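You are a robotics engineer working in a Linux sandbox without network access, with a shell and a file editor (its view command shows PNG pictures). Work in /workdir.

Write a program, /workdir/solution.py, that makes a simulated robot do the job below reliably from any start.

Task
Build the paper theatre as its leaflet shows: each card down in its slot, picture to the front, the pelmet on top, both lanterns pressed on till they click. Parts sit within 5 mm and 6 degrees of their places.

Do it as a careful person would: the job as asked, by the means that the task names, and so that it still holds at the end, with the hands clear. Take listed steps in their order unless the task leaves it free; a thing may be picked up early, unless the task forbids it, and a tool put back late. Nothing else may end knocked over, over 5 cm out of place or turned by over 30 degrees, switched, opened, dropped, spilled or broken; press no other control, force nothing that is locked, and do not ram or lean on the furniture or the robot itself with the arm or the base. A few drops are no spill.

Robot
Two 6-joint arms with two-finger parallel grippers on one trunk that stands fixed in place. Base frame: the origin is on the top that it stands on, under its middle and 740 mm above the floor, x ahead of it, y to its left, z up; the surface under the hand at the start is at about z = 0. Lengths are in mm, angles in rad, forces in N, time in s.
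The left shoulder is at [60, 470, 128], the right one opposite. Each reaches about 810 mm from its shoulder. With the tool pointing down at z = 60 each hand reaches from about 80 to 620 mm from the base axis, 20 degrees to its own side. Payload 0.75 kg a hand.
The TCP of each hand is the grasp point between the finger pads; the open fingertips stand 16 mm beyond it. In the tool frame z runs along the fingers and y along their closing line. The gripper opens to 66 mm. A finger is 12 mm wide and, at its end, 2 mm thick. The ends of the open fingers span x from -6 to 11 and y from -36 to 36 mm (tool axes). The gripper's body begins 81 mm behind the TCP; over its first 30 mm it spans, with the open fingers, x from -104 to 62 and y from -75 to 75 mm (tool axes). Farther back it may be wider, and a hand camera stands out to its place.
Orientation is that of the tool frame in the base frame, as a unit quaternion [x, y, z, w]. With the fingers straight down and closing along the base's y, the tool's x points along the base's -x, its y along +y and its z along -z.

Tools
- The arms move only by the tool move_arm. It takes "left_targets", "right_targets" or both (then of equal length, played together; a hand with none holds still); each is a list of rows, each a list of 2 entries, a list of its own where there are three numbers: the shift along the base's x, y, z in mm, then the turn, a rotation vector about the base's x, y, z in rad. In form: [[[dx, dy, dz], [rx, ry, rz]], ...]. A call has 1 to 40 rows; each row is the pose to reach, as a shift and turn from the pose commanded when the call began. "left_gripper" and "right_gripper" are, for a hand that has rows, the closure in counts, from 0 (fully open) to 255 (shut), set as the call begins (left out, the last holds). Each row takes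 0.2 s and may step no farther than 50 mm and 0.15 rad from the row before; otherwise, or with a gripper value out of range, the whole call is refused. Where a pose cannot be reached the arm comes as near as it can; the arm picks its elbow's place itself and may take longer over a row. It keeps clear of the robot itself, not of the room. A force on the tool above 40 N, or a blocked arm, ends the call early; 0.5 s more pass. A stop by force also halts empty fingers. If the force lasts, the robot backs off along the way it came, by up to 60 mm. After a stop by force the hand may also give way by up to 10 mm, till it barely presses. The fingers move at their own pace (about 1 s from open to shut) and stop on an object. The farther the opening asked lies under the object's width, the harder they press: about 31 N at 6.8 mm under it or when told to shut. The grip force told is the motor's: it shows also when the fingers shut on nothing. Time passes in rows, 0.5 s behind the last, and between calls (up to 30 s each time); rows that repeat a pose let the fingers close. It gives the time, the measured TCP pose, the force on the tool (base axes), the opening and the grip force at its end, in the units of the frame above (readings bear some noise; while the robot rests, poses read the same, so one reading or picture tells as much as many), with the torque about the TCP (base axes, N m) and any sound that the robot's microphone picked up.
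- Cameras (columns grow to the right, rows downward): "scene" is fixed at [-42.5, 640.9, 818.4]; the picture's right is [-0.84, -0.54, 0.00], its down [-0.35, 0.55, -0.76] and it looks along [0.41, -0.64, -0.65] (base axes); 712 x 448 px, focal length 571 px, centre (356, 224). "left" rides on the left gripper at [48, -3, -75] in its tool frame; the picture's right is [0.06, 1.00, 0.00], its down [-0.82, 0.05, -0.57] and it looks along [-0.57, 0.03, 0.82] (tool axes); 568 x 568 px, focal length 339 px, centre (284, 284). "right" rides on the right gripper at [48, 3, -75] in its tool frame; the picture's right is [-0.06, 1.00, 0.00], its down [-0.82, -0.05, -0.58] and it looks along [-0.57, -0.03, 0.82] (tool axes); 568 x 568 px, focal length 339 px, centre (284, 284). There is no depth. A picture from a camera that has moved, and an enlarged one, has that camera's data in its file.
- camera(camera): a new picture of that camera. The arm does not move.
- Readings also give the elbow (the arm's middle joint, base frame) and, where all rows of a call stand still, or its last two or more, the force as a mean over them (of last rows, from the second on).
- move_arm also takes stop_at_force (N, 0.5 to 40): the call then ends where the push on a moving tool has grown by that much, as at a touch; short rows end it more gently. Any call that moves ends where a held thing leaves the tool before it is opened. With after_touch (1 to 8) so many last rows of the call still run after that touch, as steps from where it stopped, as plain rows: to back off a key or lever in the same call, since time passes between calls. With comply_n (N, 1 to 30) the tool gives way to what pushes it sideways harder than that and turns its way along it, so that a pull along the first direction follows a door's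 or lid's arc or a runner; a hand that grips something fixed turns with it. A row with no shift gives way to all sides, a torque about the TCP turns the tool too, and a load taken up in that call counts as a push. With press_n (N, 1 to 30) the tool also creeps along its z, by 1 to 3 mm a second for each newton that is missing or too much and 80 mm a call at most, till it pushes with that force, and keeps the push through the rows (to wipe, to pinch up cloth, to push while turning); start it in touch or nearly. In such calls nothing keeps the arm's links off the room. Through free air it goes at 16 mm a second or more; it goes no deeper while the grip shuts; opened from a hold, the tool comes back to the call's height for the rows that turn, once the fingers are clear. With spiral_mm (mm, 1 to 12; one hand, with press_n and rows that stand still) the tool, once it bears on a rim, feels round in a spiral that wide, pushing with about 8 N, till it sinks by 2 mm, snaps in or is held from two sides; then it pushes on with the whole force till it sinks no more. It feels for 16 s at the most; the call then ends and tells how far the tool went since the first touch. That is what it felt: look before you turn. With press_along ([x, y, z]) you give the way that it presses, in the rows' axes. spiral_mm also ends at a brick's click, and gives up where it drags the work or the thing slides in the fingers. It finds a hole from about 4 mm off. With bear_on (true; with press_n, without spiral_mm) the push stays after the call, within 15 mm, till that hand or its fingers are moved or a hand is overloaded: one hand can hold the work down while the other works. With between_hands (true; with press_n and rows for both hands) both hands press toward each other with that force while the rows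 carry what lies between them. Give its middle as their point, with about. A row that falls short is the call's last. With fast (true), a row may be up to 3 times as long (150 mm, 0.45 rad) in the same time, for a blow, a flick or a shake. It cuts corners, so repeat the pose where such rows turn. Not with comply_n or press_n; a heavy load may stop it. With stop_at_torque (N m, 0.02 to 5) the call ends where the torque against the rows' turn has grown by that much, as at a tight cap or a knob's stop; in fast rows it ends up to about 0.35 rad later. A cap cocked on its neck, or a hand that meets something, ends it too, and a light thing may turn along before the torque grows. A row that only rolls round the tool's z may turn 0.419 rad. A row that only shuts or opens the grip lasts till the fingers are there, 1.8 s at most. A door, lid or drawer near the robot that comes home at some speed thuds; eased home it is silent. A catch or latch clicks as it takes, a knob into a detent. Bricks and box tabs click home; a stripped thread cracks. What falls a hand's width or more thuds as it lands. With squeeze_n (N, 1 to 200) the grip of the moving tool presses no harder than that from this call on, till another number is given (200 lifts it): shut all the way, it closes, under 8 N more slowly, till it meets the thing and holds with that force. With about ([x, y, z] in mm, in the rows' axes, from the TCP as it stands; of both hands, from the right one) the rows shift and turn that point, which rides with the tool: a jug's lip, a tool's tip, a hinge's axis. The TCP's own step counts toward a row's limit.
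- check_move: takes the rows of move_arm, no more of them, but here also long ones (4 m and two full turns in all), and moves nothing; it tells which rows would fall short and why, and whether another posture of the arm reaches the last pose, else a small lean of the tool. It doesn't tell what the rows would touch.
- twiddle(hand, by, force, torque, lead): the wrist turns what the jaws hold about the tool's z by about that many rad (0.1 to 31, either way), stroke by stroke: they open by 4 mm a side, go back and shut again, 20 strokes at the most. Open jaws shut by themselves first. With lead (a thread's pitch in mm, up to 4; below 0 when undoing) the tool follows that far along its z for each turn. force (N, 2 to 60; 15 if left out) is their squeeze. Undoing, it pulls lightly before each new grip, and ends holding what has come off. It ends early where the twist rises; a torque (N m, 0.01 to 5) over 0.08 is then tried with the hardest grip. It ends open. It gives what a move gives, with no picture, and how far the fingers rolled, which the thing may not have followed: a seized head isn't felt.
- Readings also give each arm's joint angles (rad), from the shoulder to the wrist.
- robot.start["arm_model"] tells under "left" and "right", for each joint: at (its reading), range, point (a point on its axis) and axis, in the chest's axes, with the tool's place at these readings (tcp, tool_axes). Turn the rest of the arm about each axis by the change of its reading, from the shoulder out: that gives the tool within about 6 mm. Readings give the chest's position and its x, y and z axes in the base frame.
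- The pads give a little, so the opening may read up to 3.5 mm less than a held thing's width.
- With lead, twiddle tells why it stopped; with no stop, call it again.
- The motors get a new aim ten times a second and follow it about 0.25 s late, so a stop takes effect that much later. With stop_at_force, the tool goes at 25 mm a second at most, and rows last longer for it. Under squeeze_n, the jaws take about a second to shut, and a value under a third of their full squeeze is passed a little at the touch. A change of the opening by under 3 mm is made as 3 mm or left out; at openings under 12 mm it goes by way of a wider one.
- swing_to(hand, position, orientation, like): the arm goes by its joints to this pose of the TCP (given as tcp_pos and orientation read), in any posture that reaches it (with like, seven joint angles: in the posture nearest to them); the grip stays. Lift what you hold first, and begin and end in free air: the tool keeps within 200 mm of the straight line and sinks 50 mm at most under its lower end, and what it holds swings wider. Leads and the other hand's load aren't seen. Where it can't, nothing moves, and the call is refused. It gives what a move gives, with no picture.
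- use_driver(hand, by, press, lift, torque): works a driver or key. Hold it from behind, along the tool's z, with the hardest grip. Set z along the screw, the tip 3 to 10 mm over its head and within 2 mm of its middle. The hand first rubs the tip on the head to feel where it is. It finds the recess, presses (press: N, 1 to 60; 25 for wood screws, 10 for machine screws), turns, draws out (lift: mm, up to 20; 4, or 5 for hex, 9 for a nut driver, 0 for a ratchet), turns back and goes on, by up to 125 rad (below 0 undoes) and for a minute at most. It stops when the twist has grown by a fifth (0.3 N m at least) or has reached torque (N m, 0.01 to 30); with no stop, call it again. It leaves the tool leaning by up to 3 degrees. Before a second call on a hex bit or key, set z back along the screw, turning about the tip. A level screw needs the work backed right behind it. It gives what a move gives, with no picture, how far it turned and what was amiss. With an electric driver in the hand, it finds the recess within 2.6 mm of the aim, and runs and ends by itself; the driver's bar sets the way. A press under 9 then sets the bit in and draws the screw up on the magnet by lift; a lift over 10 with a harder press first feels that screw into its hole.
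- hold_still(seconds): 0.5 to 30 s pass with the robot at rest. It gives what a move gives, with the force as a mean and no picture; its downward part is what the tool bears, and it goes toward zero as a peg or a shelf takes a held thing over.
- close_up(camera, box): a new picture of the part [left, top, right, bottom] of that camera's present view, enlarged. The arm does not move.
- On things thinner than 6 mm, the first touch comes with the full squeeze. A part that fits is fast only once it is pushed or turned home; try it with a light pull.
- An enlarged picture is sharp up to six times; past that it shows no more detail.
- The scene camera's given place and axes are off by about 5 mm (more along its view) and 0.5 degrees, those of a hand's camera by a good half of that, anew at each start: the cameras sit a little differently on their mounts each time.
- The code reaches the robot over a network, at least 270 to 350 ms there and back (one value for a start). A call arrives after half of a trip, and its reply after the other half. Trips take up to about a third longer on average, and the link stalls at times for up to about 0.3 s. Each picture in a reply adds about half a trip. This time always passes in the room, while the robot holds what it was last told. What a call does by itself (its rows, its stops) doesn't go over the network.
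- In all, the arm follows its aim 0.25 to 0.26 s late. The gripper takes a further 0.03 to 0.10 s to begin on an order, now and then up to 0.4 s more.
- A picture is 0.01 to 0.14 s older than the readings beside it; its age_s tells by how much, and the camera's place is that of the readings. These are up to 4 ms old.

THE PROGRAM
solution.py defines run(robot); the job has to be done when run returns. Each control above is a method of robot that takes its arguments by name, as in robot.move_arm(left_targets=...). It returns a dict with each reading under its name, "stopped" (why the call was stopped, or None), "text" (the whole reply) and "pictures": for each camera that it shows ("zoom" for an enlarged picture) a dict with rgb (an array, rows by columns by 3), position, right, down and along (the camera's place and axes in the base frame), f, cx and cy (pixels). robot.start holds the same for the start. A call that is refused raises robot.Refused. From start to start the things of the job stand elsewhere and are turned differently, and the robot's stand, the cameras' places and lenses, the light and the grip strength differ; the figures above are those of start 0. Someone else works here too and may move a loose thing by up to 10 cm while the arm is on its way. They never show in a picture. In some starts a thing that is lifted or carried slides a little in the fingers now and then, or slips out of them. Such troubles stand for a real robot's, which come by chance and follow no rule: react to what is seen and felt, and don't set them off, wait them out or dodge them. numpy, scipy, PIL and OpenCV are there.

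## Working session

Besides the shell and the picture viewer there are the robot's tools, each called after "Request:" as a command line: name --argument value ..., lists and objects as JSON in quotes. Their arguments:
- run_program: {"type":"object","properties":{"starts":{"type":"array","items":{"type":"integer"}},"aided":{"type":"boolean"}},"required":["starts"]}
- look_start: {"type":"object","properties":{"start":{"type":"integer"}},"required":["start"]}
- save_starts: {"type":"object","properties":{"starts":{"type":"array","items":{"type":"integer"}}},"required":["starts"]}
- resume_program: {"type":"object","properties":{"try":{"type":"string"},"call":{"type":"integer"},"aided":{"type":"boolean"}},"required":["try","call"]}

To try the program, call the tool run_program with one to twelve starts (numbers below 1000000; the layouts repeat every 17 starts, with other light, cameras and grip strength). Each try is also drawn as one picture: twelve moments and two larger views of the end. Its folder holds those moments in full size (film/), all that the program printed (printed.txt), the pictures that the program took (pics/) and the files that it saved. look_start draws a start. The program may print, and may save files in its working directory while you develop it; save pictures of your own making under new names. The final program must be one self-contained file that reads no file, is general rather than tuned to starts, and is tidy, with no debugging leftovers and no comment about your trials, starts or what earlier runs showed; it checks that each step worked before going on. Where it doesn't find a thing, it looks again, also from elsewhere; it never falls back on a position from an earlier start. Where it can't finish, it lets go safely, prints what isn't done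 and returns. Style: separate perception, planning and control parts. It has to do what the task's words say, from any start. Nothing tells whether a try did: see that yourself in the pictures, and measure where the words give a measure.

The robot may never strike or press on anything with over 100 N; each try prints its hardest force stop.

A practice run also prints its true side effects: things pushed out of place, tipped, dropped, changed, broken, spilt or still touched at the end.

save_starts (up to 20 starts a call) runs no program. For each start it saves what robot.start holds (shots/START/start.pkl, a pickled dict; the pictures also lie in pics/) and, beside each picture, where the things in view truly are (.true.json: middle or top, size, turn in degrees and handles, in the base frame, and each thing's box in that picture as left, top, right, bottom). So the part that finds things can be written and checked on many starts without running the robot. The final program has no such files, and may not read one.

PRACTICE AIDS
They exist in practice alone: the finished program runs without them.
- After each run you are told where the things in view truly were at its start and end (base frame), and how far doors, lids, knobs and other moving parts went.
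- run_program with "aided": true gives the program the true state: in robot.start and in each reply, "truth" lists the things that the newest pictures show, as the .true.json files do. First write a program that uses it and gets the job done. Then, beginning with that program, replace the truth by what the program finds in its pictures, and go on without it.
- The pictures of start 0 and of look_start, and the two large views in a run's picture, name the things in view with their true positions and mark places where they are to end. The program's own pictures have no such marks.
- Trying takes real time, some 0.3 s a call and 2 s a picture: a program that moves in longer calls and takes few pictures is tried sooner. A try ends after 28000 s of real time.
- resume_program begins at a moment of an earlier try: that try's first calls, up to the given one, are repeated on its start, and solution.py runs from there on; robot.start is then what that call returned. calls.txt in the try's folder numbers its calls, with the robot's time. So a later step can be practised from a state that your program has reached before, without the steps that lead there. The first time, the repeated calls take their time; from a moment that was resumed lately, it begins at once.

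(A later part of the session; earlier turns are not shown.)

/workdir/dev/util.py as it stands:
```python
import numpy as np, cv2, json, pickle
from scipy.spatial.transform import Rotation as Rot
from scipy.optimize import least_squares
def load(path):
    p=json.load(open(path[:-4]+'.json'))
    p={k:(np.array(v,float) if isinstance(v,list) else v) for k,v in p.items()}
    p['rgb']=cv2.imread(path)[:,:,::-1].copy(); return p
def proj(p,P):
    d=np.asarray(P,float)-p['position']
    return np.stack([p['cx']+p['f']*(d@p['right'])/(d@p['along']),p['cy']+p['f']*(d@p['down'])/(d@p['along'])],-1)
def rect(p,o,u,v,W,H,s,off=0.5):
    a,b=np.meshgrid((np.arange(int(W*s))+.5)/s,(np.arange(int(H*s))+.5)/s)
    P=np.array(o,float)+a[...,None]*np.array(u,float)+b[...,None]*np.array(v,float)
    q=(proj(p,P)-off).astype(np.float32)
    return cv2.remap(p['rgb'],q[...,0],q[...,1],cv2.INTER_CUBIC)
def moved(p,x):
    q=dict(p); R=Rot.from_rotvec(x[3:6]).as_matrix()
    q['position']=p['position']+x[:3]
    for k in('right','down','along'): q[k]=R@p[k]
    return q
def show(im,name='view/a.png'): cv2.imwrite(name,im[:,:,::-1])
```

View /workdir/view/a.png

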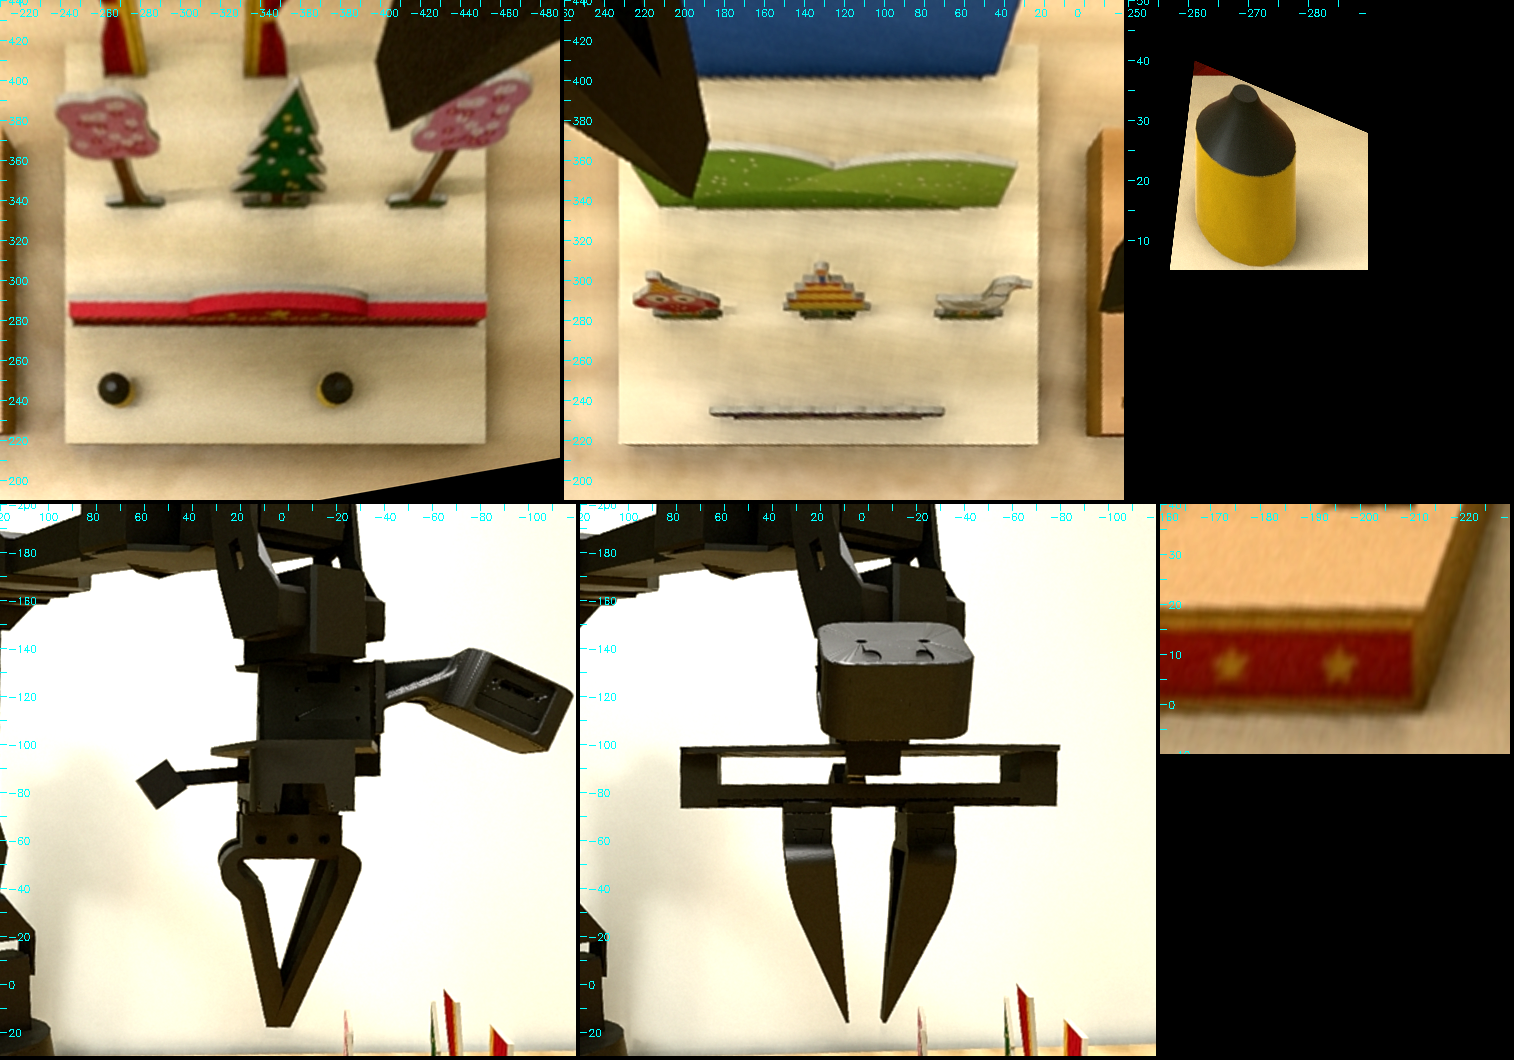

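```bash
cd /workdir && ls -la . src dev runs view | head -120 && cat src/a_geometry.py src/b_chain.py
```

```text
.:
total 48
drwxr-xr-x  9 agent agent 4096 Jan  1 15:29 .
drwxr-xr-x 22 root  root  4096 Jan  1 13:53 ..
drwxr-xr-x  2 agent agent 4096 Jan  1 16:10 dev
drwxr-xr-x  2 agent agent 4096 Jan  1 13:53 pics
drwxr-xr-x 10 agent agent 4096 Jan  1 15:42 runs
drwxr-xr-x 19 agent agent 4096 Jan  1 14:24 shots
-rw-r--r--  1 agent agent 8051 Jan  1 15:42 solution.py
drwxr-xr-x  2 agent agent 4096 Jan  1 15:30 src
drwxr-xr-x  3 agent agent 4096 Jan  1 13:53 start0
drwxr-xr-x  2 agent agent 4096 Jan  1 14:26 view

dev:
total 260
drwxr-xr-x 2 agent agent   4096 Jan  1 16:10 .
drwxr-xr-x 9 agent agent   4096 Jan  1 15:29 ..
-rw-r--r-- 1 agent agent   1703 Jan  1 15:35 an2.py
-rw-r--r-- 1 agent agent    717 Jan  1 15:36 an3.py
-rw-r--r-- 1 agent agent   1910 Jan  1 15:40 an4.py
-rw-r--r-- 1 agent agent 163424 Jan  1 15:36 cal.pkl
-rw-r--r-- 1 agent agent   1374 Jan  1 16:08 cal12.py
-rw-r--r-- 1 agent agent   1217 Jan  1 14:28 e1.py
-rw-r--r-- 1 agent agent   1303 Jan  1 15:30 e2.py
-rw-r--r-- 1 agent agent   1120 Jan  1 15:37 e3.py
-rw-r--r-- 1 agent agent   1773 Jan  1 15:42 e4.py
-rw-r--r-- 1 agent agent   4277 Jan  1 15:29 fit0.py
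-rw-r--r-- 1 agent agent    918 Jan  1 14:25 sheet.py
-rw-r--r-- 1 agent agent    485 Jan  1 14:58 t1.py
-rw-r--r-- 1 agent agent    528 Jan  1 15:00 t2.py
-rw-r--r-- 1 agent agent    584 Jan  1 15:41 t3.py
-rw-r--r-- 1 agent agent    388 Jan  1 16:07 t4.py
-rw-r--r-- 1 agent agent   1043 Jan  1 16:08 t5.py
-rw-r--r-- 1 agent agent   1856 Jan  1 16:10 t6.py
-rw-r--r-- 1 agent agent    781 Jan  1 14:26 tile.py
-rw-r--r-- 1 agent agent   1026 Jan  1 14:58 util.py
-rw-r--r-- 1 agent agent   2527 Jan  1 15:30 xarm.py
-rw-r--r-- 1 agent agent   2076 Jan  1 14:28 xbase.py
-rw-r--r-- 1 agent agent   6278 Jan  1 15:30 xhead.py

runs:
total 40
drwxr-xr-x 10 agent agent 4096 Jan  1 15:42 .
drwxr-xr-x  9 agent agent 4096 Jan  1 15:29 ..
drwxr-xr-x  3 agent agent 4096 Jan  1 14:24 002_start1
drwxr-xr-x  4 agent agent 4096 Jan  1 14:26 003_start12
drwxr-xr-x  4 agent agent 4096 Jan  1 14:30 004_start12
drwxr-xr-x  4 agent agent 4096 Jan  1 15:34 005_start10
drwxr-xr-x  4 agent agent 4096 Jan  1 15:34 005_start12
drwxr-xr-x  4 agent agent 4096 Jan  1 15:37 006_start12
drwxr-xr-x  4 agent agent 4096 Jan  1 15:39 007_start12
drwxr-xr-x  4 agent agent 4096 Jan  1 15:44 008_start12

src:
total 16
drwxr-xr-x 2 agent agent 4096 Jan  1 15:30 .
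drwxr-xr-x 9 agent agent 4096 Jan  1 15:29 ..
-rw-r--r-- 1 agent agent 1699 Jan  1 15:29 a_geometry.py
-rw-r--r-- 1 agent agent 1969 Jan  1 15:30 b_chain.py

view:
total 12356
drwxr-xr-x 2 agent agent    4096 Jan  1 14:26 .
drwxr-xr-x 9 agent agent    4096 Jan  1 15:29 ..
-rw-r--r-- 1 agent agent 1372101 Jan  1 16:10 a.png
-rw-r--r-- 1 agent agent 2053010 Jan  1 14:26 b.png
-rw-r--r-- 1 agent agent 3236512 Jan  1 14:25 sheet0.png
-rw-r--r-- 1 agent agent 3236415 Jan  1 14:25 sheet1.png
-rw-r--r-- 1 agent agent 2732363 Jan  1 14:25 sheet2.png
# ======================================================================================================
# Geometry: poses are 4 x 4 matrices, lengths in mm, angles in rad
# ======================================================================================================

X, Y, Z = np.eye(3)


def turn(rotvec):
    return cv2.Rodrigues(np.asarray(rotvec, float))[0]


def rotvec_of(rotation):
    return Rotation.from_matrix(rotation).as_rotvec()


def pose(position=(0, 0, 0), rotation=np.eye(3)):
    matrix = np.eye(4)
    matrix[:3, :3], matrix[:3, 3] = rotation, position
    return matrix


def twist(six):
    """The pose given by a shift and a rotation vector."""
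    return pose(six[:3], turn(six[3:]))


def inverse(matrix):
    return pose(-matrix[:3, :3].T @ matrix[:3, 3], matrix[:3, :3].T)


def apply(matrix, points):
    return np.asarray(points, float) @ matrix[:3, :3].T + matrix[:3, 3]


def nudged(matrix, six):
    """The pose shifted along, and turned about, the outer frame's axes."""
    return pose(matrix[:3, 3] + six[:3], turn(six[3:]) @ matrix[:3, :3])


def shifted(matrix, shift):
    return pose(matrix[:3, 3] + shift, matrix[:3, :3])


def gap(start, end):
    """The nudge that leads from one pose to another."""
    return np.r_[end[:3, 3] - start[:3, 3], rotvec_of(end[:3, :3] @ start[:3, :3].T)]


def unit(vectors):
    vectors = np.asarray(vectors, float)
    return vectors / np.maximum(np.linalg.norm(vectors, axis=-1, keepdims=True), 1e-9)


def spread(shift, angle_deg):
    """Six standard deviations: of a shift in mm and of a turn in degrees."""
    return np.r_[np.broadcast_to(shift, 3), np.radians(np.broadcast_to(angle_deg, 3))].astype(float)
class Chain:
    """The kinematics of one arm, as its motors read it."""

    def __init__(self, model, chest):
        moving = [i for i, axis in enumerate(model['axis']) if np.any(axis)]
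        self.moving = moving
        self.rest = np.array(model['at'])[moving]
        self.limits = np.array(model['range'])[moving]
        self.points = apply(chest, np.array(model['point'])[moving])
        self.axes = unit(np.array(model['axis'])[moving]) @ chest[:3, :3].T
        self.home = chest @ pose(model['tcp'], Rotation.from_matrix(np.array(model['tool_axes']).T).as_matrix())

    def walk(self, joints):
        """The tool's pose, and each joint's place and axis."""
        carry, points, axes = np.eye(4), [], []
        for point, axis, angle in zip(self.points, self.axes, joints - self.rest):
            points.append(apply(carry, point))
            axes.append(carry[:3, :3] @ axis)
            rotation = turn(axis * angle)
            carry = carry @ pose(point - rotation @ point, rotation)
        return carry @ self.home, np.array(points), np.array(axes)

    def forward(self, joints):
        return self.walk(joints)[0]

    def jacobian(self, joints):
        tool, points, axes = self.walk(joints)
        return tool, np.c_[np.cross(axes, tool[:3, 3] - points), axes].T

    def solve(self, target, seed):
        """The joint angles near the seed that reach the target, or None."""
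        joints, scale = np.array(seed, float), np.r_[1, 1, 1, 200, 200, 200]
        for _ in range(40):
            tool, jacobian = self.jacobian(joints)
            error, jacobian = gap(tool, target) * scale, jacobian * scale[:, None]
            if np.abs(error).max() < 0.01:
                return joints
            step = np.linalg.solve(jacobian.T @ jacobian + np.eye(6), jacobian.T @ error)
            step *= min(1.0, 0.3 / np.abs(step).max())
            joints = np.clip(joints + step, self.limits[:, 0], self.limits[:, 1])
        return None
```

```bash
cd /workdir && cat dev/xarm.py dev/fit0.py dev/cal12.py
```

```text
class Link:
    def __init__(s,robot):
        s.r=robot; s.last=robot.start; s.log=[]
        chest=pose([0,0,128.])
        s.arms={h:XArm(s,h,Chain(robot.start['arm_model'][h],chest)) for h in('left','right')}
    def call(s,name,tag='',**k):
        r=getattr(s.r,name)(**k)
        if 'left_tcp_pos' in r: s.last=r
        s.log.append(dict(name=name,tag=tag,k=k,pictures=r.get('pictures'),last={a:b for a,b in s.last.items() if a not in('pictures','text')},text=r['text'],cmd={h:a.cmd.copy() for h,a in s.arms.items()}))
        return r
    def cam(s,c,tag=''): return s.call('camera',tag,camera=c)['pictures'][c]
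    def zoom(s,c,box,tag=''): return s.call('close_up',tag,camera=c,box=[int(v) for v in box])['pictures']['zoom']
    def zoomat(s,c,p,P,size,tag=''):
        d=np.array(P)-p['position']; z=d@p['along']; u=p['cx']+p['f']*(d@p['right'])/z; v=p['cy']+p['f']*(d@p['down'])/z
        H,W=p['rgb'].shape[:2]; r=min(H/2,size/2*p['f']/z); u=np.clip(u,r,W-r); v=np.clip(v,r,H-r)
        return s.zoom(c,[u-r,v-r,u+r,v+r],tag)
    def save(s): pickle.dump(dict(log=s.log,start=s.r.start),open('log.pkl','wb'))
class XArm:
    def __init__(s,l,h,ch):
        s.l,s.h,s.ch=l,h,ch; s.cmd=s.read()
        p=l.r.start['pictures'][h]
        s.mount=inverse(s.read())@pose(p['position'],Rotation.from_matrix(np.c_[p['right'],p['down'],p['along']]).as_matrix())
    def read(s): return pose(s.l.last[s.h+'_tcp_pos'],Rotation.from_quat(s.l.last[s.h+'_orientation']).as_matrix())
    def q(s): return s.ch.solve(s.read(),np.array(s.l.last[s.h+'_joint angles'])[s.ch.moving])
    def send(s,poses,tag='',**k):
        rows=[[gap(s.cmd,p)[:3].tolist(),gap(s.cmd,p)[3:].tolist()] for p in poses]
        s.cmd=poses[-1]
        return s.l.call('move_arm',tag,**{s.h+'_targets':rows},**k)
    def go(s,T,hold=1,step=45,tag='',**k):
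        d=gap(s.cmd,T); n=max(1,int(np.ceil(np.linalg.norm(d[:3])/step)),int(np.ceil(np.linalg.norm(d[3:])/0.14)))
        return s.send([nudged(s.cmd,d*i/n) for i in range(1,n+1)]+[T]*hold,tag,**k)
    def look(s,eye,target,lift=15):
        a=unit(np.array(target,float)-eye); r=unit(np.cross(Z,a)); R=np.c_[r,np.cross(a,r),a]@turn([-np.radians(lift),0,0])
        return pose(eye,R)@inverse(s.mount)
def tool(side,tilt=0.0,pitch=0.0):
    a=np.radians(side); x=np.array([np.cos(a),np.sin(a),0]); z=np.array([0,0,-1.]); y=np.cross(z,x)
    return turn([0,np.radians(pitch),0])@turn([np.radians(tilt),0,0])@np.c_[x,y,z]
def run(robot):
    l=Link(robot)
    try: body(l)
    finally: l.save()
import sys; sys.path.insert(0,'dev')
from util import *
from scipy.spatial.transform import Rotation
exec(open('src/a_geometry.py').read())
SLOTS=dict(sky=(60,0,150),hills=(36,0,130),f1=(12,50,28),f2=(12,-50,28),cake=(12,0,20),b1=(-12,70,22),b2=(-12,-70,22),goose=(-12,25,24),owl=(-12,-25,26),flower=(-36,0,90),c1=(-60,83,18),c2=(-60,-83,18))
def rims():
    P,N,ID=[],[],[]
    for k,(x,y,l) in enumerate(SLOTS.values()):
        n=max(3,int(l/5))
        for s in(-1,1):
            for t in (np.arange(n)+.5)/n-.5: P.append([x+s*2.9,y+t*l,0]); N.append([s,0,0]); ID.append(k*4+(s>0))
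            for t in(-1,0,1): P.append([x+t,y+s*(l/2+1.8),0]); N.append([0,s,0]); ID.append(k*4+2+(s>0))
    P,N=np.array(P,float),np.array(N,float)
    return P,np.cross(Z,N),N,np.array(ID)
class View:
    def __init__(s,p):
        s.rgb=p['rgb'].astype(np.float32); s.f=p['f']; s.c=np.array([p['cx'],p['cy']])
        s.pose=pose(p['position'],Rotation.from_matrix(np.c_[p['right'],p['down'],p['along']]).as_matrix())
    def px(s,Pc): return s.c+s.f*Pc[:,:2]/np.maximum(Pc[:,2:],1)
    def rimmap(s,dist):
        b=cv2.GaussianBlur(s.rgb[...,2]*0.7+s.rgb[...,1]*0.3,(0,0),0.7)+4
        k=int(s.f*10/dist)|1
        top=cv2.morphologyEx(cv2.GaussianBlur(b,(0,0),1),cv2.MORPH_CLOSE,np.ones((k,k),np.uint8))
        s.rim=np.clip(b/top,0.55,1.0)
def geo(v,T,P,Tn,N):
    p=v.px(apply(T,P)); t=unit(v.px(apply(T,P+Tn*.5))-p); n=t[:,::-1]*[1,-1]
    n*=np.sign(((v.px(apply(T,P+N*.5))-p)*n).sum(1))[:,None]
    return p,t,n
def fit(v,obj,cam,sig=spread(10,4),R=70):
    P,Tn,N,ID=rims()
    v.rimmap(np.linalg.norm(obj[:3,3]-cam[:3,3])*0.8)
    H,W=v.rim.shape
    g=cv2.GaussianBlur(v.rim,(0,0),1.0); gy,gx=np.gradient(g)
    maps=[np.pad(cv2.GaussianBlur(np.clip(gx*np.cos(a)+gy*np.sin(a)-0.5*np.abs(-gx*np.sin(a)+gy*np.cos(a))-0.01,0,0.06),(0,0),1.5),2*R) for a in np.arange(16)*np.pi/8]
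    best=(-1,)
    for roll in np.radians(np.arange(-7,7.1,1)):
      for dz in(-8,0,8):
        c=cam@twist(np.r_[0,0,dz,0,0,roll]); p,t,n=geo(v,inverse(c)@obj,P,Tn,N)
        ok=(p[:,0]>-R)&(p[:,0]<W+R-1)&(p[:,1]>-R)&(p[:,1]<H+R-1)
        sc=np.zeros((2*R+1,2*R+1),np.float32)
        for (u,w),b in zip(p[ok].astype(int),np.round(np.arctan2(n[ok,1],n[ok,0])/np.pi*8).astype(int)%16):
            sc+=maps[b][w+R:w+3*R+1,u+R:u+3*R+1]
        j,i=np.unravel_index(sc.argmax(),sc.shape)
        if sc.max()>best[0]: best=(sc.max(),p[ok]+[i-R,j-R],ok)
    F=lambda x: inverse(nudged(cam,x))@obj
    x=least_squares(lambda x:np.r_[(v.px(apply(F(x),P[best[2]]))-best[1]).ravel()/20,x/sig],np.zeros(6)).x
    for r in(8,6,4,3,2,2,1.5):
        p,t,n=geo(v,F(x),P,Tn,N)
        ok=(p[:,0]>4)&(p[:,0]<W-4)&(p[:,1]>4)&(p[:,1]<H-4)
        s=np.arange(-2*r-1,2*r+1.01,0.25)
        prof=sum(cv2.remap(v.rim,*(p[:,None]+s[None,:,None]*n[:,None]+k*t[:,None]-0.5).astype(np.float32).transpose(2,0,1),cv2.INTER_CUBIC) for k in(-1,0,1))/3
        d=prof[:,8:]-prof[:,:-8]; s=s[4:-4]
        j=(d*np.exp(-.5*(s/r)**2)).argmax(1)
        w=np.clip(d,0,None)**2*(np.abs(s[None]-s[j][:,None])<=1.6)
        off=(w*s).sum(1)/(w.sum(1)+1e-9); ok&=d[np.arange(len(j)),j]>0.08
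        q=p+off[:,None]*n
        res=least_squares(lambda x:np.r_[((v.px(apply(F(x),P))-q)*n).sum(1)[ok]/(r/3),x/sig],x,loss='cauchy'); x=res.x
    e=((v.px(apply(F(x),P))-q)*n).sum(1)
    return nudged(cam,x),e,ok,q,ID
if __name__=='__main__':
    import glob
    L=[l for l in pickle.load(open('runs/004_start12/log.pkl','rb')) if l['name']=='camera' and l['k']['camera']=='right']
    np.set_printoptions(precision=2,suppress=True,linewidth=150)
    ims=[]
    for l in L:
        v=View(l['r']['pictures']['right']); cam,e,ok,q,ID=fit(v,pose([299,-110,20]),v.pose)
        Tt=pose(l['last']['right_tcp_pos'],Rotation.from_quat(l['last']['right_orientation']).as_matrix())
        T2=cam@inverse(v.pose)@Tt
        d=gap(Tt,T2)
        print(l['tag'],Tt[:3,3],'err',d[:3],np.degrees(d[3:]),'tool',np.degrees(Tt[:3,:3].T@d[3:]),ok.sum(),np.median(np.abs(e[ok])).round(2), np.array(l['last']['right_joint angles'])[[0,1,3,4,5,6]])
        im=v.rgb.astype(np.uint8).copy()
        for a in q[ok]: cv2.circle(im,tuple(a.astype(int)),1,(0,255,0),-1)
        ims.append(im[:400,:,::-1])
    from tile import tile; tile(ims,'view/a.png',4,0.6)
import sys; sys.path.insert(0,'dev')
from fit0 import *
exec(open('src/b_chain.py').read())
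np.set_printoptions(precision=2,suppress=True,linewidth=170)
out=pickle.load(open('dev/cal.pkl','rb'))
CAL={}
for h in('right','left'):
    rows,cal,chd=out['005_start12',h]
    ch=Chain.__new__(Chain); ch.__dict__=chd
    cal=[c for c in cal if c[4]>100 and c[5]<0.4]
    def model(x,q,cp,ch=ch): return twist(x[12:18])@ch.forward(q+x[:6])@inverse(ch.forward(q))@cp@twist(x[6:12])
    x=least_squares(lambda x:np.r_[np.array([gap(model(x,c[0],c[2]),c[3])/spread(.3,.1) for c in cal]).ravel(),x/np.r_[[.1]*6,spread(3,.5),spread(3,.5)]],np.zeros(18),loss='soft_l1').x
    CAL[h]=(ch,x,model)
def truecam(l):
    h=l['k']['camera']; ch,x,model=CAL[h]; v=View(list(l['pictures'].values())[0])
    T=pose(l['last'][h+'_tcp_pos'],Rotation.from_quat(l['last'][h+'_orientation']).as_matrix())
    q=ch.solve(T,np.array(l['last'][h+'_joint angles'])[ch.moving])
    v.told=v.pose; v.pose=model(x,q,v.pose); return v
def rect2(v,o,u,w,W,H,s):
    a,b=np.meshgrid((np.arange(int(W*s))+.5)/s,(np.arange(int(H*s))+.5)/s)
    P=np.array(o,float)+a[...,None]*np.array(u,float)+b[...,None]*np.array(w,float)
    q=(v.px(apply(inverse(v.pose),P.reshape(-1,3)))-.5).astype(np.float32).reshape(*a.shape,2)
    return np.clip(cv2.remap(v.rgb,q[...,0],q[...,1],cv2.INTER_CUBIC),0,255).astype(np.uint8)
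```

```bash
cd /workdir && cat dev/util.py dev/t5.py dev/t6.py dev/e4.py dev/tile.py; ls shots/0 shots/0/pics; cat shots/12/pics/*scene.true.json | head -c 5000
```

```text
import numpy as np, cv2, json, pickle
from scipy.spatial.transform import Rotation as Rot
from scipy.optimize import least_squares
def load(path):
    p=json.load(open(path[:-4]+'.json'))
    p={k:(np.array(v,float) if isinstance(v,list) else v) for k,v in p.items()}
    p['rgb']=cv2.imread(path)[:,:,::-1].copy(); return p
def proj(p,P):
    d=np.asarray(P,float)-p['position']
    return np.stack([p['cx']+p['f']*(d@p['right'])/(d@p['along']),p['cy']+p['f']*(d@p['down'])/(d@p['along'])],-1)
def rect(p,o,u,v,W,H,s,off=0.5):
    a,b=np.meshgrid((np.arange(int(W*s))+.5)/s,(np.arange(int(H*s))+.5)/s)
    P=np.array(o,float)+a[...,None]*np.array(u,float)+b[...,None]*np.array(v,float)
    q=(proj(p,P)-off).astype(np.float32)
    return cv2.remap(p['rgb'],q[...,0],q[...,1],cv2.INTER_CUBIC)
def moved(p,x):
    q=dict(p); R=Rot.from_rotvec(x[3:6]).as_matrix()
    q['position']=p['position']+x[:3]
    for k in('right','down','along'): q[k]=R@p[k]
    return q
def show(im,name='view/a.png'): cv2.imwrite(name,im[:,:,::-1])
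exec(open('dev/cal12.py').read())
D=pickle.load(open('runs/008_start12/log.pkl','rb'))['log']
S=4
def card(i,x,y,W,H,lean=0):
    v=truecam(D[i]); im=rect2(v,[x-1.5+lean*(H-10),y+W/2,H],[0,-1,0],[-lean,0,-1],W,H-4,S)
    im=np.clip(im*1.5,0,255).astype(np.uint8)
    for a in range(-int(W/20)*10,int(W/2),10): cv2.line(im,(int((W/2-a)*S),im.shape[0]-(14 if a else 28)),(int((W/2-a)*S),im.shape[0]),(0,255,255),1)
    for z in range(10,H,10): cv2.line(im,(0,(H-z)*S),(10,(H-z)*S),(0,255,255),1)
    return im
def row(ims):
    h=max(i.shape[0] for i in ims); return np.hstack([np.pad(i,((h-i.shape[0],0),(0,4),(0,0))) for i in ims])
r1=row([card(14,339,-278,50,120,-.033),card(16,339,-348,54,120,-.033),card(18,404,-348,54,145,-.033),card(19,404,-268,54,145,.033),card(49,284,58,50,80),card(50,284,198,50,80),card(59,284,128,50,90)])
r2=row([card(52,339,128,180,76),card(56,234,128,124,42)])
r3=row([card(25,280,-348,210,52)])
w=max(r.shape[1] for r in(r1,r2,r3)); show(np.vstack([np.pad(r,((0,4),(0,w-r.shape[1]),(0,0))) for r in(r1,r2,r3)]))
exec(open('dev/cal12.py').read())
D=pickle.load(open('runs/008_start12/log.pkl','rb'))['log']
def grid(im,o,S,step=10,sg=(-1,-1)):
    im=im.copy()
    for ax in(0,1):
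        n=im.shape[1-ax]/S
        for a in range(int(np.ceil(min(o[ax],o[ax]+sg[ax]*n)/step))*step,int(max(o[ax],o[ax]+sg[ax]*n))+1,step):
            p=int(round((a-o[ax])*sg[ax]*S))
            if ax==0: cv2.line(im,(p,0),(p,6),(0,255,255)); (a%(2*step)==0) and cv2.putText(im,str(a),(p-10,16),0,.33,(0,255,255))
            else: cv2.line(im,(0,p),(6,p),(0,255,255)); (a%(2*step)==0) and cv2.putText(im,str(a),(8,p+4),0,.33,(0,255,255))
    return im
B=lambda im,k=1.5:np.clip(im*float(k),0,255).astype(np.uint8)
def row(ims):
    h=max(i.shape[0] for i in ims); return np.hstack([np.pad(i,((0,h-i.shape[0]),(0,4),(0,0))) for i in ims])
def col(rs):
    w=max(r.shape[1] for r in rs); return np.vstack([np.pad(r,((0,4),(0,w-r.shape[1]),(0,0))) for r in rs])
if __name__=='__main__':
    a=grid(B(rect2(truecam(D[30]),[440,-210,14],[0,-1,0],[-1,0,0],280,250,2)),(-210,440),2)
    b=grid(B(rect2(truecam(D[61]),[440,260,14],[0,-1,0],[-1,0,0],280,250,2)),(260,440),2)
    c=grid(B(rect2(truecam(D[2]),[224,-160,40],[0,-1,0],[0,0,-1],70,50,5)),(-160,40),5,5)
    d=grid(B(rect2(truecam(D[26]),[244,-250,50],[0,-1,0],[0,0,-1],40,45,6)),(-250,50),6,5)
    G=[]
    for i,(u) in((82,[1,0,0]),(90,[1,0,0])):
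        l=D[i]; ch,x,model=CAL['right']; q=ch.solve(pose(l['last']['right_tcp_pos'],Rotation.from_quat(l['last']['right_orientation']).as_matrix()),np.array(l['last']['right_joint angles'])[ch.moving])
        T=twist(x[12:18])@ch.forward(q+x[:6]); v=truecam(l); v.pose=inverse(T)@v.pose
        G.append(grid(B(rect2(v,[120,0,-200] if i==82 else [0,120,-200],[-1,0,0] if i==82 else [0,-1,0],[0,0,1],240,230,2.4),2),(120,-200),2.4,10,(-1,1)))
    show(col([row([a,b,d]),row(G+[c])]))
def body(l):
    things=l.r.start['truth']
    S=np.array([299,-110,20.])
    R,L=l.arms['right'],l.arms['left']
    L.go(pose([300,330,300],tool(180)))
    def shoot(a,eye,tgt,sel,lift=12):
        T=a.look(np.array(eye,float),tgt,lift); q=a.ch.solve(T,a.q()); print(a.h,eye,None if q is None else q.round(2))
        if q is None: return
        a.go(T,hold=3); p=l.cam(a.h,'full')
        for t in things:
            if sel(t): l.zoomat(a.h,p,t['centre'],max(t['size'])*1.15+15,t['name']+' %d'%t['centre'][1])
    right=lambda t:t['centre'][1]<-200
    shoot(R,[110,-290,230],[330,-290,50],right)
    shoot(R,[170,-250,250],[380,-330,50],right)
    shoot(R,[120,-230,130],[284,-320,25],lambda t:t['name'] in('red pelmet','yellow lantern'))
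    R.go(pose([250,-330,300],tool(180)))
    shoot(R,[200,-330,330],[330,-300,16],lambda t:False,lift=15)
    R.go(pose([150,-330,300],tool(180)))
    for g in(0,60,120,180,230,255,0):
        R.go(R.cmd,hold=6,right_gripper=g); l.cam('right','fing')
    left=lambda t:0<t['centre'][1]<300
    shoot(L,[110,100,230],[320,80,50],left)
    shoot(L,[90,110,130],[284,90,40],lambda t:left(t) and t['centre'][0]<300)
    shoot(L,[200,110,330],[320,80,16],lambda t:False)
    L.go(pose([200,250,300],tool(180)))
    for g in(0,60,120,180,230,255,0):
        L.go(L.cmd,hold=6,left_gripper=g); l.cam('left','fing')
    # the right gripper as the left camera sees it
    T=L.look(np.array([280,250,290.]),[300,-150,250],5); print(L.ch.solve(T,L.q()))
    R.go(pose([300,-150,190],tool(180)),right_gripper=200)
    L.go(pose([280,250,330],tool(90))); L.go(T,hold=3)
    for s in(180,-135,-90):
        R.go(pose([300,-150,190],tool(s)),hold=3); p=l.cam('left','grip'); l.zoomat('left',p,[300,-150,280],280,'gripz'); l.cam('scene','grip')
import sys, cv2, numpy as np
def tile(paths,out,cols=2,scale=1.0,label=True):
    ims=[cv2.imread(p) if isinstance(p,str) else p for p in paths]
    if scale!=1: ims=[cv2.resize(i,None,fx=scale,fy=scale,interpolation=cv2.INTER_AREA if scale<1 else cv2.INTER_CUBIC) for i in ims]
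    h=max(i.shape[0] for i in ims); w=max(i.shape[1] for i in ims)
    rows=(len(ims)+cols-1)//cols
    o=np.zeros((rows*h,cols*w,3),np.uint8)
    for k,i in enumerate(ims):
        o[k//cols*h:k//cols*h+i.shape[0],k%cols*w:k%cols*w+i.shape[1]]=i
        if label and isinstance(paths[k],str): cv2.putText(o,paths[k].split('/')[-1][:-4],(k%cols*w+4,k//cols*h+14),0,0.45,(0,0,255),1)
    cv2.imwrite(out,o)
if __name__=='__main__':
    tile(sys.argv[4:],sys.argv[1],int(sys.argv[2]),float(sys.argv[3]))
shots/0:
pics
start.pkl

shots/0/pics:
000_left.json
000_left.png
000_left.true.json
000_right.json
000_right.png
000_right.true.json
000_scene.json
000_scene.png
000_scene.true.json
{"time_s": 0.0, "things": [{"name": "flower bed card", "centre": [234.0, 128.0, 21.0], "size": [114.0, 3.0, 33.0], "yaw": -90.0, "tilt": 0, "foot_top_z": [4.0, 37.0], "box": [241, 237, 288, 270]}, {"name": "goose card", "centre": [284.0, 58.0, 37.0], "size": [39.0, 3.0, 65.0], "yaw": -90.0, "tilt": 0, "foot_top_z": [4.0, 70.0], "box": [299, 240, 316, 259]}, {"name": "owl card", "centre": [284.0, 198.0, 40.0], "size": [39.0, 3.0, 72.0], "yaw": -90.0, "tilt": 0, "foot_top_z": [4.0, 76.0], "box": [244, 203, 261, 227]}, {"name": "cake card", "centre": [284.0, 128.0, 45.0], "size": [42.0, 3.0, 82.0], "yaw": -90.0, "tilt": 0, "foot_top_z": [4.0, 86.0], "box": [271, 216, 289, 242]}, {"name": "hills card", "centre": [339.0, 128.0, 37.0], "size": [170.0, 3.0, 67.0], "yaw": -90.0, "tilt": 0, "foot_top_z": [4.0, 71.0], "box": [263, 189, 332, 240]}, {"name": "night sky card", "centre": [406.0, 128.0, 69.0], "size": [168.0, 3.0, 130.0], "yaw": -90.0, "tilt": 2, "foot_top_z": [4.0, 134.0], "box": [281, 143, 351, 218]}, {"name": "blossom tree card", "centre": [337.0, -278.0, 57.0], "size": [38.0, 3.0, 106.0], "yaw":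 -90.0, "tilt": 2, "foot_top_z": [4.0, 110.0], "box": [468, 293, 493, 326]}, {"name": "blossom tree card", "centre": [341.0, -418.0, 57.0], "size": [38.0, 3.0, 106.0], "yaw": -90.0, "tilt": 2, "foot_top_z": [4.0, 110.0], "box": [540, 333, 573, 367]}, {"name": "fir tree card", "centre": [337.0, -348.0, 60.0], "size": [45.0, 3.0, 112.0], "yaw": -90.0, "tilt": 2, "foot_top_z": [4.0, 116.0], "box": [501, 315, 527, 347]}, {"name": "fir tree card", "centre": [402.0, -423.0, 60.0], "size": [45.0, 3.0, 112.0], "yaw": -90.0, "tilt": 2, "foot_top_z": [4.0, 116.0], "box": [556, 309, 585, 341]}, {"name": "curtain card", "centre": [402.0, -351.0, 71.0], "size": [38.0, 3.0, 134.0], "yaw": -90.0, "tilt": 2, "foot_top_z": [4.0, 138.0], "box": [518, 275, 556, 317]}, {"name": "curtain card", "centre": [406.0, -265.0, 71.0], "size": [38.0, 3.0, 134.0], "yaw": -90.0, "tilt": 2, "foot_top_z": [4.0, 138.0], "box": [484, 248, 510, 298]}, {"name": "red pelmet", "centre": [284.0, -348.0, 25.0], "size": [200.0, 11.0, 42.0], "yaw": -90.0, "tilt": 0, "foot_top_z": [4.0, 46.0], "box": [444, 330, 553, 401]}, {"name": "yellow lantern", "centre": [244.0, -270.0, 27.0], "size": [16.0, 16.0, 21.0], "yaw": -101.0, "tilt": 0, "foot_top_z": [16.0, 37.0], "box": [441, 352, 452, 364]}, {"name": "yellow lantern", "centre": [244.0, -376.0, 27.0], "size": [16.0, 16.0, 21.0], "yaw": -86.0, "tilt": 0, "foot_top_z": [16.0, 37.0], "box": [497, 386, 509, 398]}, {"name": "spacer strip", "centre": [362.0, 450.0, 15.0], "size": [20.0, 58.0, 4.0], "yaw": -90.0, "tilt": 0, "foot_top_z": [13.0, 17.0], "box": [179, 141, 204, 160]}]}
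```

View /workdir/view/a.png

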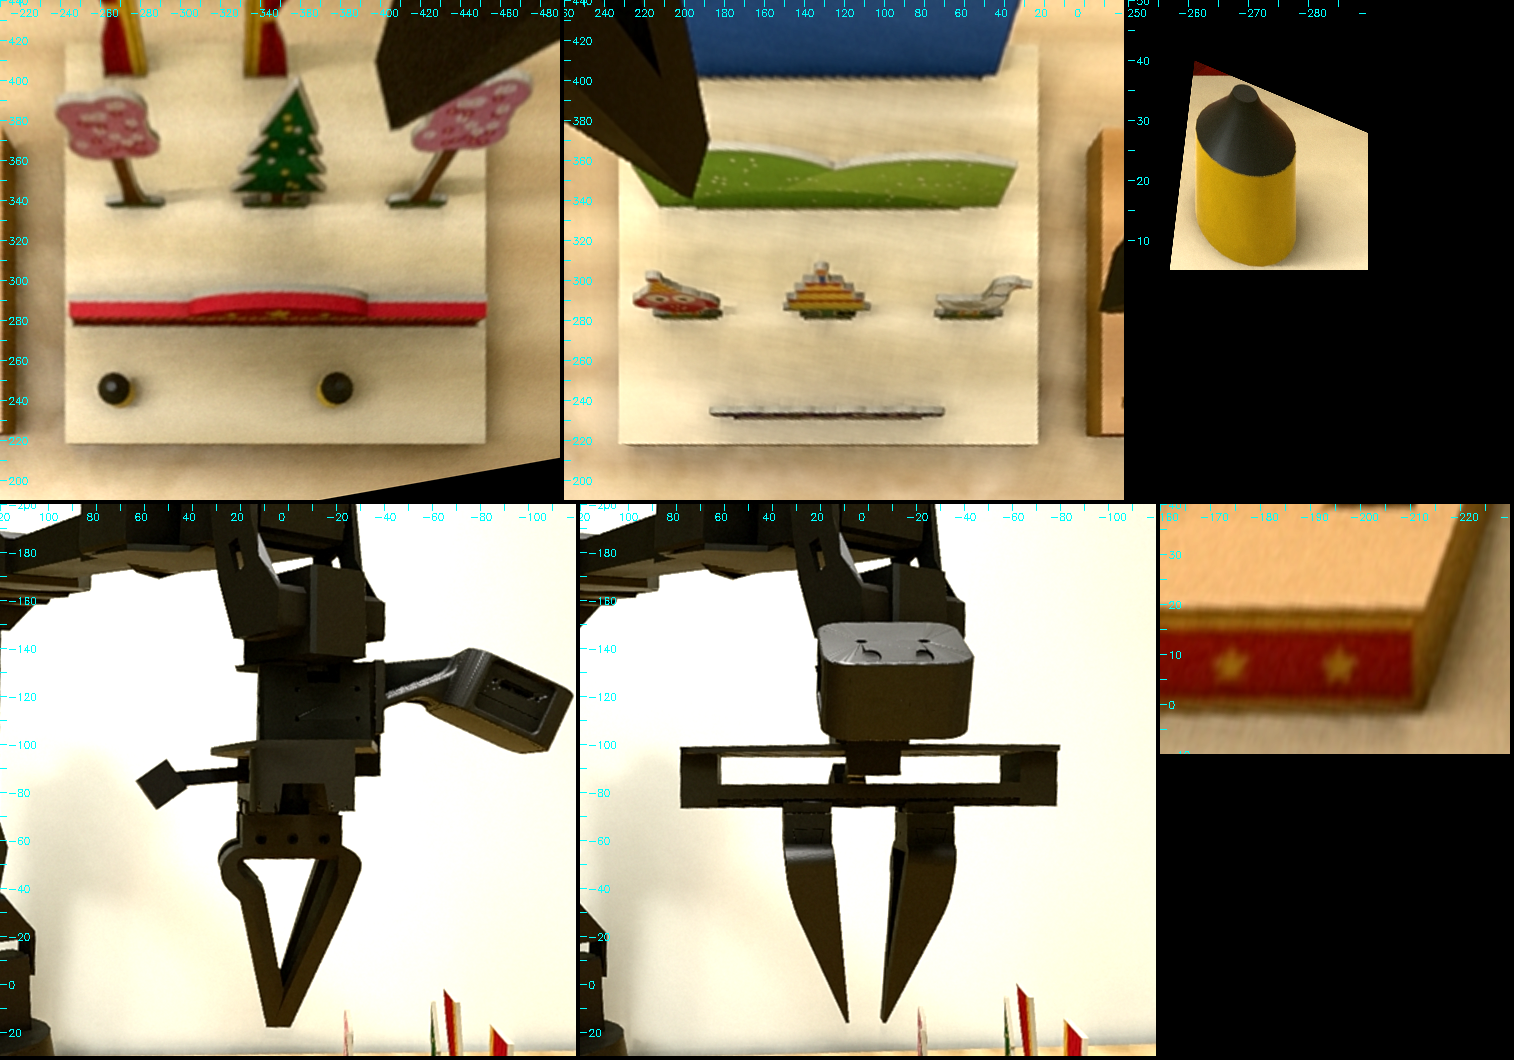

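View /workdir/start0/pics/000_scene.png

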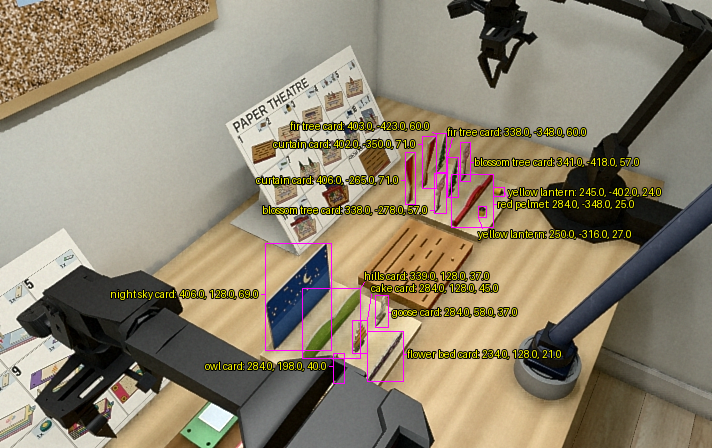

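```bash
cd /workdir && python3 dev/t5.py && cp view/a.png view/cards.png && ls runs/008_start12/pics | wc -l && ls runs/008_start12/pics | grep png | tr '\n' ' '
```

```text
128
000_left.png 000_right.png 000_scene.png 003_right.png 004_zoom.png 006_zoom.png 007_zoom.png 008_zoom.png 009_zoom.png 010_zoom.png 011_zoom.png 012_zoom.png 013_zoom.png 016_right.png 017_zoom.png 018_zoom.png 019_zoom.png 020_zoom.png 021_zoom.png 022_zoom.png 023_zoom.png 024_zoom.png 025_zoom.png 028_right.png 029_zoom.png 030_zoom.png 031_zoom.png 035_right.png 039_right.png 041_right.png 044_right.png 046_right.png 049_right.png 051_right.png 054_right.png 056_left.png 057_zoom.png 058_zoom.png 059_zoom.png 061_zoom.png 062_zoom.png 063_zoom.png 065_left.png 066_zoom.png 067_zoom.png 069_zoom.png 070_zoom.png 072_left.png 076_left.png 079_left.png 081_left.png 084_left.png 086_left.png 089_left.png 091_left.png 098_left.png 099_zoom.png 100_scene.png 102_left.png 103_zoom.png 104_scene.png 106_left.png 107_zoom.png 108_scene.png 
```

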